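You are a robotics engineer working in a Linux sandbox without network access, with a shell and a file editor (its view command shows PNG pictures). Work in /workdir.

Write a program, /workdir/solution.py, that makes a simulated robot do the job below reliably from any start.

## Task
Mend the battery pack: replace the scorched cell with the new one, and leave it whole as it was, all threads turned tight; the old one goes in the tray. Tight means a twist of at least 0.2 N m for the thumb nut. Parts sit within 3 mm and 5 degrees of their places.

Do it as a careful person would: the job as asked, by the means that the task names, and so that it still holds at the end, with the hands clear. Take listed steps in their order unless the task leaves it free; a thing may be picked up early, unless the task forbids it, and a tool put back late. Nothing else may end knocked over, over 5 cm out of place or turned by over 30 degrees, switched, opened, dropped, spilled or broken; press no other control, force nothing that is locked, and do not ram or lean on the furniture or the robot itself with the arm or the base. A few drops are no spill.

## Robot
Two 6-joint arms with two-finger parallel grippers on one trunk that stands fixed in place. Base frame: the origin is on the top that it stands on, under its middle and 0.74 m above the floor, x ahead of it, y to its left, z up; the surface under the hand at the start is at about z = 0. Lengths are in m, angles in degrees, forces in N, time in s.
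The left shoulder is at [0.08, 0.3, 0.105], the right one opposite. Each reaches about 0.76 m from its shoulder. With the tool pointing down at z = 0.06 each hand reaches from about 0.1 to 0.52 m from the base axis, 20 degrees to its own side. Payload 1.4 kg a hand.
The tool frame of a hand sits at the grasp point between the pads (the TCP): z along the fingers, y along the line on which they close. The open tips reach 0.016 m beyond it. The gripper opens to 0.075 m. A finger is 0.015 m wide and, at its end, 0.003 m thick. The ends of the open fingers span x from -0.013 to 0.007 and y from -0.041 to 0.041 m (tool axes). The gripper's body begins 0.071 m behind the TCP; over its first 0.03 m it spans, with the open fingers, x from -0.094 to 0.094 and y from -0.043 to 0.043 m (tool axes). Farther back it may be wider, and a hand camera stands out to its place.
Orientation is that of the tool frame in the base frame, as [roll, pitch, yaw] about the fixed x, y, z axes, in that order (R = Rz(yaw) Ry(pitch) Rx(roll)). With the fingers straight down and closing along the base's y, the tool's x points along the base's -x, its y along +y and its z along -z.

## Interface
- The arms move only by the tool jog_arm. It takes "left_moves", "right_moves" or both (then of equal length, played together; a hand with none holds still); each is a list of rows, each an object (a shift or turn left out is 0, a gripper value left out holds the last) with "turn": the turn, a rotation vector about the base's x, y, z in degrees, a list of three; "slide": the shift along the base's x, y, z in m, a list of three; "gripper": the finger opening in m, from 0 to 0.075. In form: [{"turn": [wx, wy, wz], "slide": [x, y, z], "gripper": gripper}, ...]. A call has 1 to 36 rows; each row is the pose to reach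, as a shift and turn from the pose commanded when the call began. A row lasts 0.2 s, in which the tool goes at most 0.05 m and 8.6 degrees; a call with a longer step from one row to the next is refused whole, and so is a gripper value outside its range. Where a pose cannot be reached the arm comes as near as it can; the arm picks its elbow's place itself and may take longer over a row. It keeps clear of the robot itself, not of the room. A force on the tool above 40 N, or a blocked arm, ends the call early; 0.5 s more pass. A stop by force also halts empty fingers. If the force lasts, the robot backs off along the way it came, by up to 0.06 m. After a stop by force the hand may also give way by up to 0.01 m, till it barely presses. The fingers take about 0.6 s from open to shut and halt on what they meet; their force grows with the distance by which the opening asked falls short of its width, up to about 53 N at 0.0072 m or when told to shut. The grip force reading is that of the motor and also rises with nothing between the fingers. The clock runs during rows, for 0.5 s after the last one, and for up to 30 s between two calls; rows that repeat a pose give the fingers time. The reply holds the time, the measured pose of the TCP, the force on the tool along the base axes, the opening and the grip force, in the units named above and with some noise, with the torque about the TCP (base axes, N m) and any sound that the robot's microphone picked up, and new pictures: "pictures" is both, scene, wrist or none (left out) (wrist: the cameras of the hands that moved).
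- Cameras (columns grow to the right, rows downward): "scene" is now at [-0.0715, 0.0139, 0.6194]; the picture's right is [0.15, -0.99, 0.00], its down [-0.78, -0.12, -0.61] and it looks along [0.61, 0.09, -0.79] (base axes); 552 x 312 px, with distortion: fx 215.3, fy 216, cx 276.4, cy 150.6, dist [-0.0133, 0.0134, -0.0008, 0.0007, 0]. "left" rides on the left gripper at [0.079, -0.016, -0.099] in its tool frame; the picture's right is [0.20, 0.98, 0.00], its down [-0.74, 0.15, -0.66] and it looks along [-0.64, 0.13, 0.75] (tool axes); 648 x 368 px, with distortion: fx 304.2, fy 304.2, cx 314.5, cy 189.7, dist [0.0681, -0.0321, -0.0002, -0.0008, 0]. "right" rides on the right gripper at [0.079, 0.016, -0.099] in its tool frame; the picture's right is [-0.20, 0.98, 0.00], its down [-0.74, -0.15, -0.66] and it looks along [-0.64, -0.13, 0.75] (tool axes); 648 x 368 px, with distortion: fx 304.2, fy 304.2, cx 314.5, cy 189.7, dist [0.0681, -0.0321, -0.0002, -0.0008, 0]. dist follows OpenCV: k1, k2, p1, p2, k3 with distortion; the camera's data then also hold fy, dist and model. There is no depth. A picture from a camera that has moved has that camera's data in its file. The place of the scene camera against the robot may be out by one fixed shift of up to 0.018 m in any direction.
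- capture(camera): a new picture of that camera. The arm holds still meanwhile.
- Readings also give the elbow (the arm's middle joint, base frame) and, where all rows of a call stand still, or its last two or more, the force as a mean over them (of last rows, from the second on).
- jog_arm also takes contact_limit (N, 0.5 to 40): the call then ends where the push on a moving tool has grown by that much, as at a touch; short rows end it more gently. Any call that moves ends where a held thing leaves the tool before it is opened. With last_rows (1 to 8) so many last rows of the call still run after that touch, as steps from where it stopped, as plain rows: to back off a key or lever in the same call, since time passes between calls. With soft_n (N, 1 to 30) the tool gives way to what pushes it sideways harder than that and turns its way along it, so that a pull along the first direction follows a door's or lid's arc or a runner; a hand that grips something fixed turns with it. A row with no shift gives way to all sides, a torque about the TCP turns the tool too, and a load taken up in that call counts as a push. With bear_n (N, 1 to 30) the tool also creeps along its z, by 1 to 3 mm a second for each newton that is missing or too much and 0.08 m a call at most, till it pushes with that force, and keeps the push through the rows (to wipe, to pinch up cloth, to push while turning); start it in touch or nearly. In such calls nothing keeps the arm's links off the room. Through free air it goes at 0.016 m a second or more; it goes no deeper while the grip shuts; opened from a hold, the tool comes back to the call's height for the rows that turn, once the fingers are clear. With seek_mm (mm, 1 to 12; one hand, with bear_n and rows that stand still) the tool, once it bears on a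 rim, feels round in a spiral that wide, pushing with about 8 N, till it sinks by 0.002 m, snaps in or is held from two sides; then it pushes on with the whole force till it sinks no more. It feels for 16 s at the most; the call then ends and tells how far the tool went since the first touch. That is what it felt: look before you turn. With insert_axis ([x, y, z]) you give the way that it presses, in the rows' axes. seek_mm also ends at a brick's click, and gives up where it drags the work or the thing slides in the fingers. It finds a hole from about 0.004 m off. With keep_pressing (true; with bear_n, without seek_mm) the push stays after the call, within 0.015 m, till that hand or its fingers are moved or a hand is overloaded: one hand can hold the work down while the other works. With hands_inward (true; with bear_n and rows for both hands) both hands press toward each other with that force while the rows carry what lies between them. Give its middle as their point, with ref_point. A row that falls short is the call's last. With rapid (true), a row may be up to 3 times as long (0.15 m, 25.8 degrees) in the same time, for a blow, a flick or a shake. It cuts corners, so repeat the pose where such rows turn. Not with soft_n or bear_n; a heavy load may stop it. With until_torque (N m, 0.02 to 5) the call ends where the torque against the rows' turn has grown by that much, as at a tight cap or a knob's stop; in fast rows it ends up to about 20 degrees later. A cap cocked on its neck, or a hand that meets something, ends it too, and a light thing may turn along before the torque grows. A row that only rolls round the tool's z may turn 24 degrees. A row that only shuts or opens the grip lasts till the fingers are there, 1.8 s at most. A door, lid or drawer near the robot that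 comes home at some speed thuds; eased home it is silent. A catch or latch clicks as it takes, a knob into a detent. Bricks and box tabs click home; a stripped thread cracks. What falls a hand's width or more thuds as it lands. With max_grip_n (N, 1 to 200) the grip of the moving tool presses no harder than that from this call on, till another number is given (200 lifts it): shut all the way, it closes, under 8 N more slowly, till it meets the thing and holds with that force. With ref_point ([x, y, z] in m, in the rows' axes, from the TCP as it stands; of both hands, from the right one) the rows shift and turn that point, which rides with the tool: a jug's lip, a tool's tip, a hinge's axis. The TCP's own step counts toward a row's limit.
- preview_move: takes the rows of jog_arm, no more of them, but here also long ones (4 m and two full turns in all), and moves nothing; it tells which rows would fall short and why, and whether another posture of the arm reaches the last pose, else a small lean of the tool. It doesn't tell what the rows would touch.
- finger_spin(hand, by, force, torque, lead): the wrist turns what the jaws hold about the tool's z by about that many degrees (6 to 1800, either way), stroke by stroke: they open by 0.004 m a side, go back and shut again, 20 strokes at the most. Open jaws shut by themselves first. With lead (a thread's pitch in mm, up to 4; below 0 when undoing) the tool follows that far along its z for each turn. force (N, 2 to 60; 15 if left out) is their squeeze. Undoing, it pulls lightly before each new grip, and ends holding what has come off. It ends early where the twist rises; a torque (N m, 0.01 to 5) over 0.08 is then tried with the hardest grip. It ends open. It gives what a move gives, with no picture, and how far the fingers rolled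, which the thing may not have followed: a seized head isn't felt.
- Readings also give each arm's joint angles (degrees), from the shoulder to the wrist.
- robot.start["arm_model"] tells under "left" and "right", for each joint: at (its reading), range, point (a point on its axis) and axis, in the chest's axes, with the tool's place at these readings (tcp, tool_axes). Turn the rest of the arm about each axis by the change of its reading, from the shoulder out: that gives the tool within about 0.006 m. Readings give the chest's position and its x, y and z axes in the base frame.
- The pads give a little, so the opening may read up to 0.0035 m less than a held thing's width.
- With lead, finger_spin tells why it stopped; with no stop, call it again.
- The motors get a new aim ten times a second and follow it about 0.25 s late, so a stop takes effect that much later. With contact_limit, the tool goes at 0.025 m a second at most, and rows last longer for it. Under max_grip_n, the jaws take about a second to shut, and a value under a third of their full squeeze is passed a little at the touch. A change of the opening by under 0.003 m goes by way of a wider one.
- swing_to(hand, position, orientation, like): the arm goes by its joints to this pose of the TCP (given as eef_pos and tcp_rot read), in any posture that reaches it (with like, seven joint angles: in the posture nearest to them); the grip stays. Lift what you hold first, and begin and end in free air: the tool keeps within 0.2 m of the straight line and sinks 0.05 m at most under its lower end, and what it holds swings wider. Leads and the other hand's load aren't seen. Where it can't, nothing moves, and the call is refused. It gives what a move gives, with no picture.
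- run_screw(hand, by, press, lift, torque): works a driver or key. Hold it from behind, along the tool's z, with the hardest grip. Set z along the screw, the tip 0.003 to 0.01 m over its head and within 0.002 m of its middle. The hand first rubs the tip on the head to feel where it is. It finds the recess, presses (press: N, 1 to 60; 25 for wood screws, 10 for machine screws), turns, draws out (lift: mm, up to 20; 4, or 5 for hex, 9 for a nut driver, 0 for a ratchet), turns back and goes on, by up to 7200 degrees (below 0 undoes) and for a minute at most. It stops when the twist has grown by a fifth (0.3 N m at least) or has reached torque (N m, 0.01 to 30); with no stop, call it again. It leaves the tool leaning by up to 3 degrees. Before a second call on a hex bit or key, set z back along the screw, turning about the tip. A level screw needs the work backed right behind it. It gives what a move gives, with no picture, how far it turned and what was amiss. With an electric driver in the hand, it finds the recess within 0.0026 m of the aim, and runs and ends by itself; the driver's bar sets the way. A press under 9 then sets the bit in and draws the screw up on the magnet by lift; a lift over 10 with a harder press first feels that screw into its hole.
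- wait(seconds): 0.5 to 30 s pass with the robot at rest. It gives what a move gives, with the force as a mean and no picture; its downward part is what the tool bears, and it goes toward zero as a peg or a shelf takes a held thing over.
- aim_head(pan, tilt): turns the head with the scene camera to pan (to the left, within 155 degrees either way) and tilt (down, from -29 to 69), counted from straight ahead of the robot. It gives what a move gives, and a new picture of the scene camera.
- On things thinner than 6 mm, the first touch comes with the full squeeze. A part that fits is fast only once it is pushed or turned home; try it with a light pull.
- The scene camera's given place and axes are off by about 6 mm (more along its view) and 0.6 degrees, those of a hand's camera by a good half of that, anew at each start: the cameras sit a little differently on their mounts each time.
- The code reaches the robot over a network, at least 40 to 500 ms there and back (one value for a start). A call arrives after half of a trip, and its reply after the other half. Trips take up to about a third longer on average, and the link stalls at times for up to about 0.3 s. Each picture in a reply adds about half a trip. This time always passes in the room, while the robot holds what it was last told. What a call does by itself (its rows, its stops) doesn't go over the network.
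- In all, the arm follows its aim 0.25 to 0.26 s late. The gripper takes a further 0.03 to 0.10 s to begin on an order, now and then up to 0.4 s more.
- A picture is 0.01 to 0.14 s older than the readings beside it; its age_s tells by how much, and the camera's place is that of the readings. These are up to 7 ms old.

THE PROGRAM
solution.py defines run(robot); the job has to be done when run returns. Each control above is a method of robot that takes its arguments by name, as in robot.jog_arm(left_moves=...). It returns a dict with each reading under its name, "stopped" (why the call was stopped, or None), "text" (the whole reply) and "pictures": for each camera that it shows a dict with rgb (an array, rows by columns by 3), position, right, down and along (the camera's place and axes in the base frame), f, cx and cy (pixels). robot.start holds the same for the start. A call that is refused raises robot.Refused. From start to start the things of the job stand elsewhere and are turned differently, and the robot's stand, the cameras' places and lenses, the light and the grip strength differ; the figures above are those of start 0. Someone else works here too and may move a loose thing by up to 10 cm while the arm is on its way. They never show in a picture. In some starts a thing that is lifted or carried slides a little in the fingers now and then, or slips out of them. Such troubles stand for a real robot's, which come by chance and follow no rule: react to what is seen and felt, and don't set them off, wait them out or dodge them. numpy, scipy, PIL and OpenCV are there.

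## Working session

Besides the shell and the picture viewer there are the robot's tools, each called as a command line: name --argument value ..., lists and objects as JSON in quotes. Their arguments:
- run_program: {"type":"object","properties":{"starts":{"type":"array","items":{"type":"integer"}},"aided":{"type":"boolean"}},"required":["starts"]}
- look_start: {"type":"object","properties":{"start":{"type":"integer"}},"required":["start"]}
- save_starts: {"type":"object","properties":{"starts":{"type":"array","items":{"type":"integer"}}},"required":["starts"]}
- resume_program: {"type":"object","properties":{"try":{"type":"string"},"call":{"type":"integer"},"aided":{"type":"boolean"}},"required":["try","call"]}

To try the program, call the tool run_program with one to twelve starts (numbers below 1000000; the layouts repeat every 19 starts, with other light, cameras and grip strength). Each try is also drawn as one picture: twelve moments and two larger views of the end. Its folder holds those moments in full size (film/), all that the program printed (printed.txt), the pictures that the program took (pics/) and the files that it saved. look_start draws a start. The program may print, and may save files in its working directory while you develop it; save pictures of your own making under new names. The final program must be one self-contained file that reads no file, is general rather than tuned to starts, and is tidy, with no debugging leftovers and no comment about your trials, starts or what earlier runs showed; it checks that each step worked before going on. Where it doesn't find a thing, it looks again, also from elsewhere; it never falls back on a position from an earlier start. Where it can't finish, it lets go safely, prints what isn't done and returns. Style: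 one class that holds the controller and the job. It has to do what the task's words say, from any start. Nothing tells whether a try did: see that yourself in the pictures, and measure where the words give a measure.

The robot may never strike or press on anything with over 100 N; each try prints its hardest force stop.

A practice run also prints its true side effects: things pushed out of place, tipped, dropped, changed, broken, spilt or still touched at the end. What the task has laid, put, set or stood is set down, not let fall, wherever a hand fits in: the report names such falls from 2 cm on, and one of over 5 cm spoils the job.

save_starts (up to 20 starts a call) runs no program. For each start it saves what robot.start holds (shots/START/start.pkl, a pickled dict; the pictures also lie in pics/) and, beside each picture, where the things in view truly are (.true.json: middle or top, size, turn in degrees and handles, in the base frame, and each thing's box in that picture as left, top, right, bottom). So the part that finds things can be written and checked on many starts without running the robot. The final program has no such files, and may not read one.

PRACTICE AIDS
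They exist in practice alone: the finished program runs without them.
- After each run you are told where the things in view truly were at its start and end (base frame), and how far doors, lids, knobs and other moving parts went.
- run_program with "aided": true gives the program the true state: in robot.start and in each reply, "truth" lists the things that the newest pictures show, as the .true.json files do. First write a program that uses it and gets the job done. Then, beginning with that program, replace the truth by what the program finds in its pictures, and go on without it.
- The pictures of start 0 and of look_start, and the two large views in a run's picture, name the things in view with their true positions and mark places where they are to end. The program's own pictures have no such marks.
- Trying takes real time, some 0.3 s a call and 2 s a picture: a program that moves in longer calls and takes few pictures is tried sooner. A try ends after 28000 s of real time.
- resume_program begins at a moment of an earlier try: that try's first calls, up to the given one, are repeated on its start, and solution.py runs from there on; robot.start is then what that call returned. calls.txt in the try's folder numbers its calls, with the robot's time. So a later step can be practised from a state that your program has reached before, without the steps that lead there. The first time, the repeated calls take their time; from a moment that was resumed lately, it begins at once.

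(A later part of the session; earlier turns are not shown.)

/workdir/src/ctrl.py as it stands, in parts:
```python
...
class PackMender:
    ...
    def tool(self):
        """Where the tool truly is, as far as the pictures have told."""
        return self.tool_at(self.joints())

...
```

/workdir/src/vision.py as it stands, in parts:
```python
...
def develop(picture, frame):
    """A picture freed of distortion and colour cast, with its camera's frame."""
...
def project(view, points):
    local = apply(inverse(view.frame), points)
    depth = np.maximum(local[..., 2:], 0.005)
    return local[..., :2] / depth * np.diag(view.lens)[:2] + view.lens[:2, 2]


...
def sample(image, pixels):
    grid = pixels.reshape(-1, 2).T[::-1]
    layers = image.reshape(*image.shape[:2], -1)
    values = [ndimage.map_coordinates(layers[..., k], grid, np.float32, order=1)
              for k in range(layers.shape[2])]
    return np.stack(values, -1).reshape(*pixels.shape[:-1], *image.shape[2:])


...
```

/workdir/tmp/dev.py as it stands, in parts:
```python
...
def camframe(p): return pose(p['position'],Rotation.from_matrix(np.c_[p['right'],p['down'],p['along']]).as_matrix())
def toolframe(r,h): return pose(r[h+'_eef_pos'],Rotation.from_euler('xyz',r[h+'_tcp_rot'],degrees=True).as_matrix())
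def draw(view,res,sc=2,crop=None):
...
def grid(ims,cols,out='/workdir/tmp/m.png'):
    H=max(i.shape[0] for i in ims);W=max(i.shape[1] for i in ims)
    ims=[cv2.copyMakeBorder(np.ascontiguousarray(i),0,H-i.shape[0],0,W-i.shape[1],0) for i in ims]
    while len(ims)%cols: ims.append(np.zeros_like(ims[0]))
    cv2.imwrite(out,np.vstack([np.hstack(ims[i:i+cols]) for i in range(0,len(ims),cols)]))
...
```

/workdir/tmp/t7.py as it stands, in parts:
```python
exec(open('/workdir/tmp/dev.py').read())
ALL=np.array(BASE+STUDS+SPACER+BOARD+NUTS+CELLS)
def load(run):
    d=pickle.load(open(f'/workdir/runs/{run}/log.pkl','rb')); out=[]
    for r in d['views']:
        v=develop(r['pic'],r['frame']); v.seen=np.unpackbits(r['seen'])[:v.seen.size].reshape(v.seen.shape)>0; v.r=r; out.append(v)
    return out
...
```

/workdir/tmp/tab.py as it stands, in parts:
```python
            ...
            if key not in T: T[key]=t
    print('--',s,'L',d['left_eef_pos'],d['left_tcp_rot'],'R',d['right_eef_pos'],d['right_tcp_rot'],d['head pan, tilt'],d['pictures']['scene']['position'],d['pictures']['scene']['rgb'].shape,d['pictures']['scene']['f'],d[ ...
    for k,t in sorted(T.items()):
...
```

View /workdir/tmp/m.png

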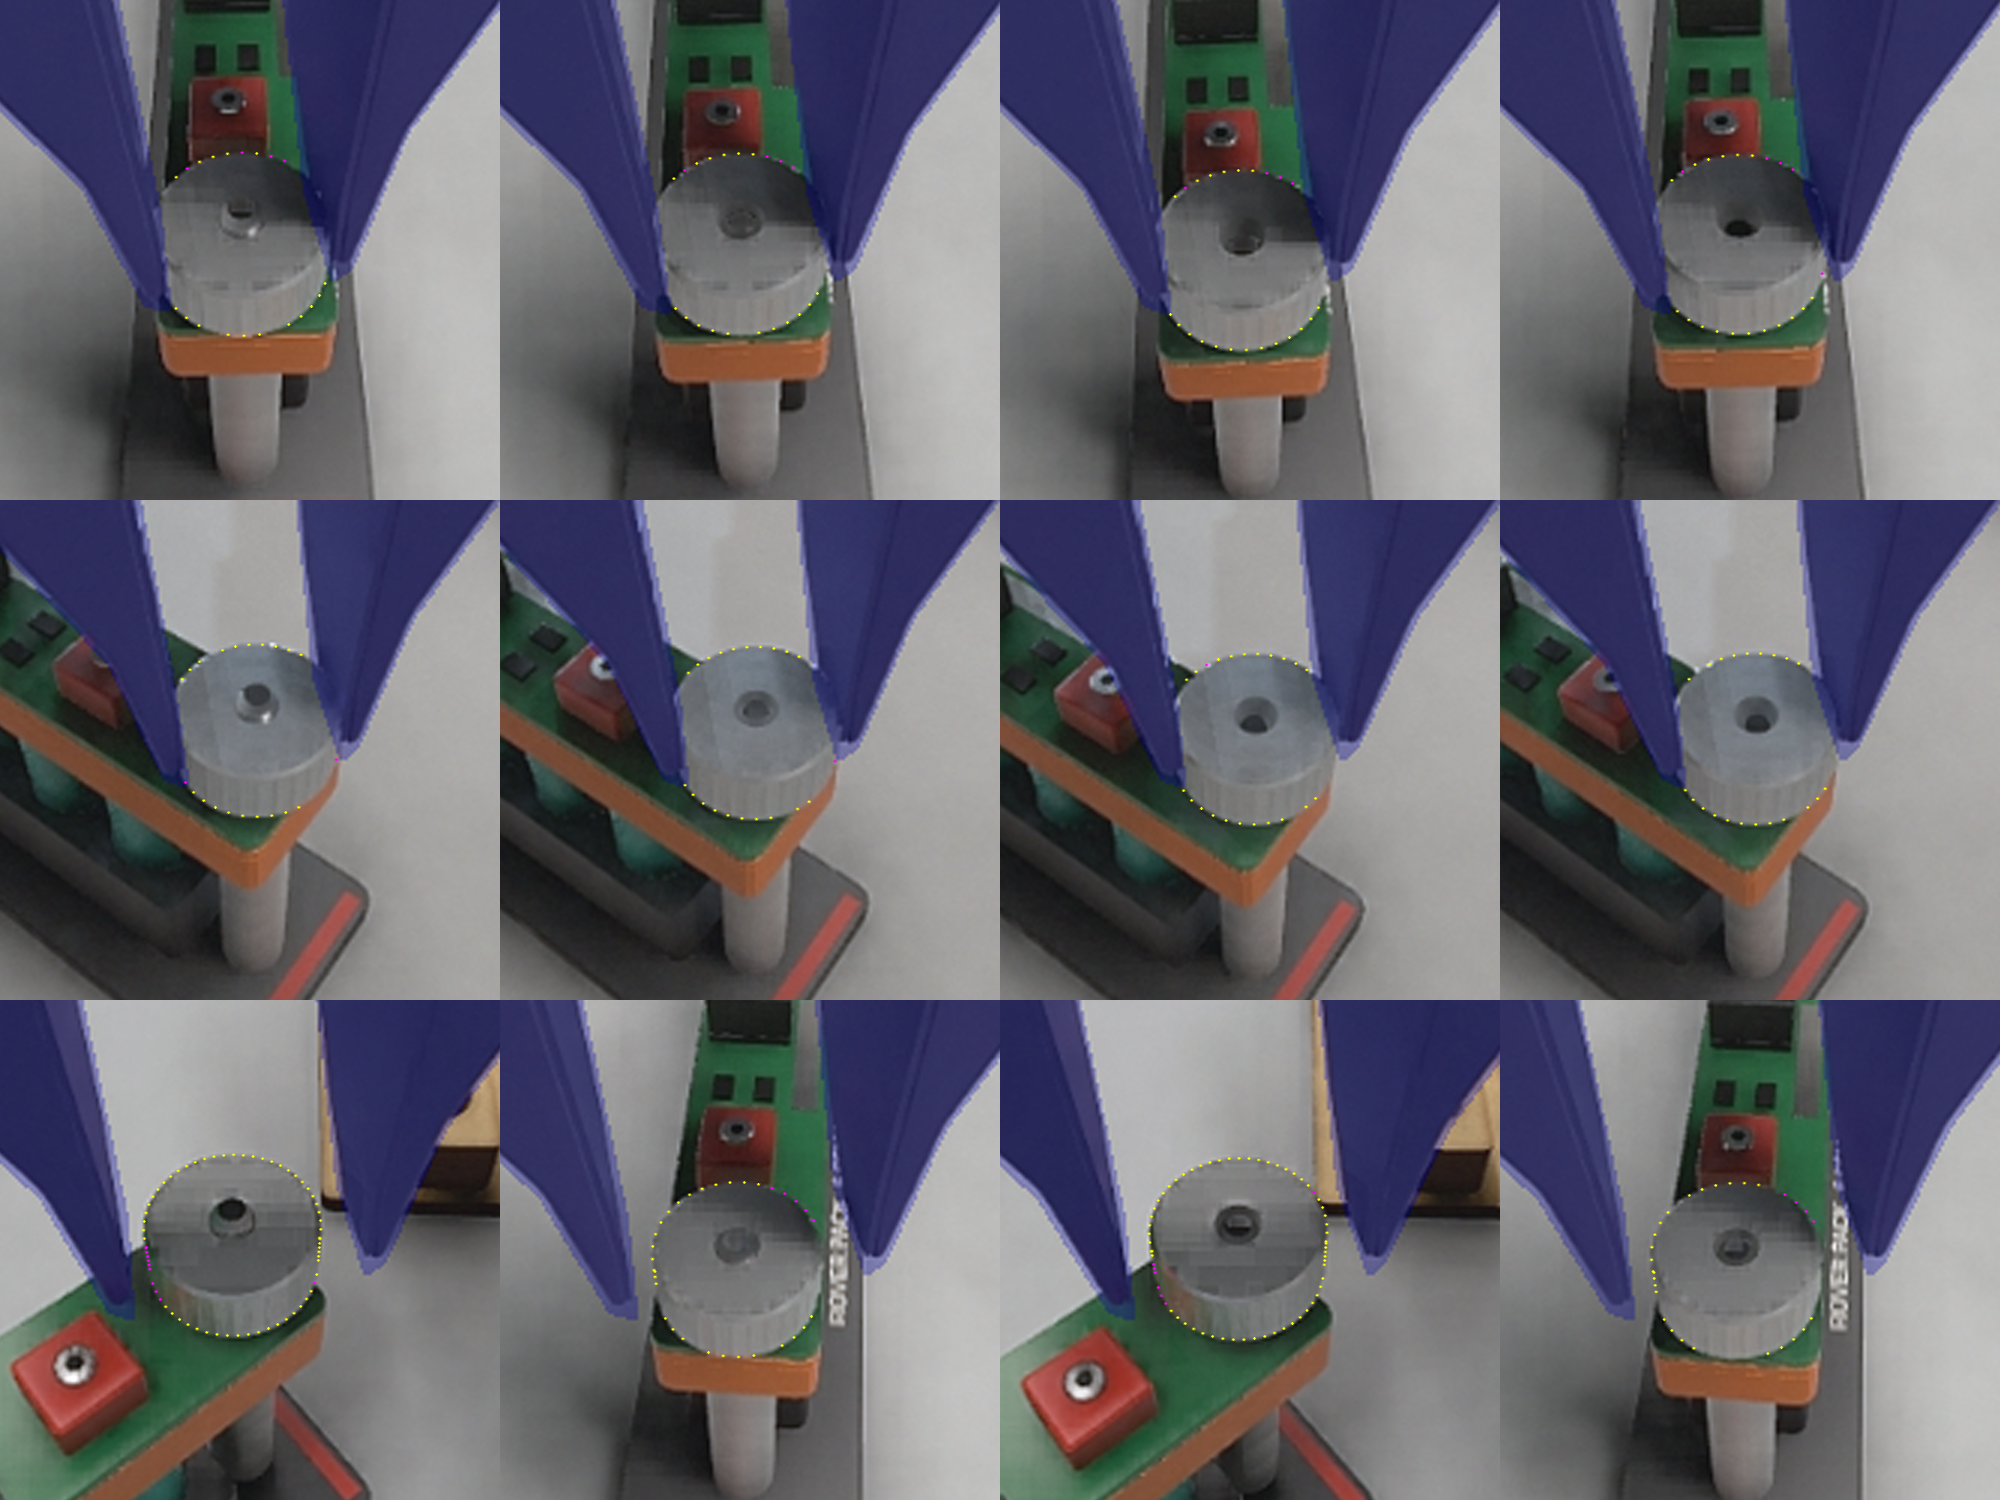

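```bash
cd /workdir && cat > tmp/top.py <<'E'
exec(open('/workdir/tmp/dev.py').read())
ims=[]
for n in map(int,sys.argv[1:]):
    r=pickle.load(open(f'shots/{n}/start.pkl','rb')); p=r['pictures']['scene']; v=develop(p,camframe(p))
    x,y=np.meshgrid(np.arange(0.9,-0.15,-0.003),np.arange(0.75,-0.75,-0.003),indexing='ij')
    px=project(v,np.stack([x,y,0*x],-1)); im=sample(v.rgb,px)
    im=(np.clip(im*0.6,0,1)*255).astype(np.uint8)[:,:,::-1].copy()
    for yy in(0.3,-0.3):
        for rr in (0.2,0.4): cv2.circle(im,(int((0.75-yy)/0.003),int((0.9-0.06)/0.003)),int(rr/0.003),(0,255,255),1)
    cv2.putText(im,str(n),(5,20),0,0.7,(0,255,0),2); ims.append(im)
    print(n,[ (r[h+'_eef_pos'],r[h+'_tcp_rot']) for h in('left','right')],r['head pan, tilt'])
grid(ims,4)
E
python3 tmp/top.py 0 1 2 3 4 5 6 7 8 9 10 11 12 13 14 15 16 17 18
```

```text
0 [([0.3971, 0.2955, 0.1251], [-179.6, -0.3, -179.9]), ([0.3034, -0.2963, 0.127], [179.7, -0.8, 179.7])] [8.9, 52.2]
1 [([0.3978, 0.2953, 0.1134], [-179.6, -0.2, -179.9]), ([0.3064, -0.2952, 0.1279], [179.3, 28.8, 179.6])] [3.0, 56.4]
2 [([0.2981, 0.2428, 0.1245], [-179.5, -0.2, 179.9]), ([0.3985, -0.2962, 0.1242], [179.6, -0.6, -179.3])] [-10.4, 54.1]
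3 [([0.2975, 0.2434, 0.1279], [-179.7, -0.4, -180.0]), ([0.3921, -0.2955, 0.1262], [179.5, -1.8, -179.9])] [-3.8, 57.5]
4 [([0.2979, 0.2433, 0.1207], [-179.6, -0.2, 180.0]), ([0.3978, -0.2955, 0.1234], [179.6, -0.8, 179.9])] [-21.3, 47.4]
5 [([0.3974, 0.2958, 0.1252], [-179.6, -0.2, -179.9]), ([0.2982, -0.2431, 0.1279], [179.7, -0.3, 179.8])] [-3.8, 54.7]
6 [([0.2973, 0.2446, 0.1324], [-179.9, -0.4, -180.0]), ([0.3971, -0.2957, 0.1242], [179.6, -0.9, 179.9])] [-12.2, 53.6]
7 [([0.3873, 0.2214, 0.1253], [-179.7, -0.4, 179.9]), ([0.3939, -0.2957, 0.1258], [179.7, -1.5, 179.8])] [6.9, 50.8]
8 [([0.3973, 0.2956, 0.1306], [-179.7, -0.3, -179.9]), ([0.3071, -0.296, 0.1801], [179.5, 29.1, 179.9])] [-1.2, 58.9]
9 [([0.2965, 0.2435, 0.1216], [-179.6, -0.6, 179.9]), ([0.3962, -0.2951, 0.1244], [179.5, -1.1, -180.0])] [-21.6, 49.5]
10 [([0.3869, 0.221, 0.1264], [-179.6, -0.6, 179.9]), ([0.3977, -0.2953, 0.125], [179.6, -0.5, 180.0])] [-30.2, 44.7]
11 [([0.2982, 0.2433, 0.1214], [-179.6, -0.1, 180.0]), ([0.3962, -0.2954, 0.124], [179.6, -1.1, 179.8])] [-11.2, 49.0]
12 [([0.396, 0.2952, 0.1238], [-179.4, -0.5, -180.0]), ([0.2968, -0.2436, 0.127], [179.8, -0.8, 179.6])] [-13.7, 52.1]
13 [([0.3871, 0.2211, 0.1278], [-179.7, -0.5, 179.9]), ([0.3958, -0.2955, 0.1246], [179.6, -1.1, 180.0])] [1.0, 47.3]
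14 [([0.3868, 0.2214, 0.133], [-179.6, -0.6, 179.9]), ([0.3962, -0.2959, 0.1249], [179.6, -1.1, 179.9])] [-29.4, 58.7]
15 [([0.2986, 0.2429, 0.1218], [-179.5, 0.0, 179.9]), ([0.3981, -0.2952, 0.124], [179.6, -0.7, 179.8])] [-20.2, 57.9]
16 [([0.3867, 0.2209, 0.1273], [-179.7, -0.4, 180.0]), ([0.3978, -0.2957, 0.124], [179.6, -0.8, 179.6])] [-19.3, 60.5]
17 [([0.3964, 0.2956, 0.1304], [-179.6, -0.4, -179.8]), ([0.3972, -0.2952, 0.1244], [179.6, -0.8, 179.9])] [-16.0, 54.6]
18 [([0.3955, 0.2954, 0.1256], [-179.5, -0.6, 180.0]), ([0.298, -0.2432, 0.1285], [179.7, -0.1, -179.8])] [-10.3, 54.2]
```

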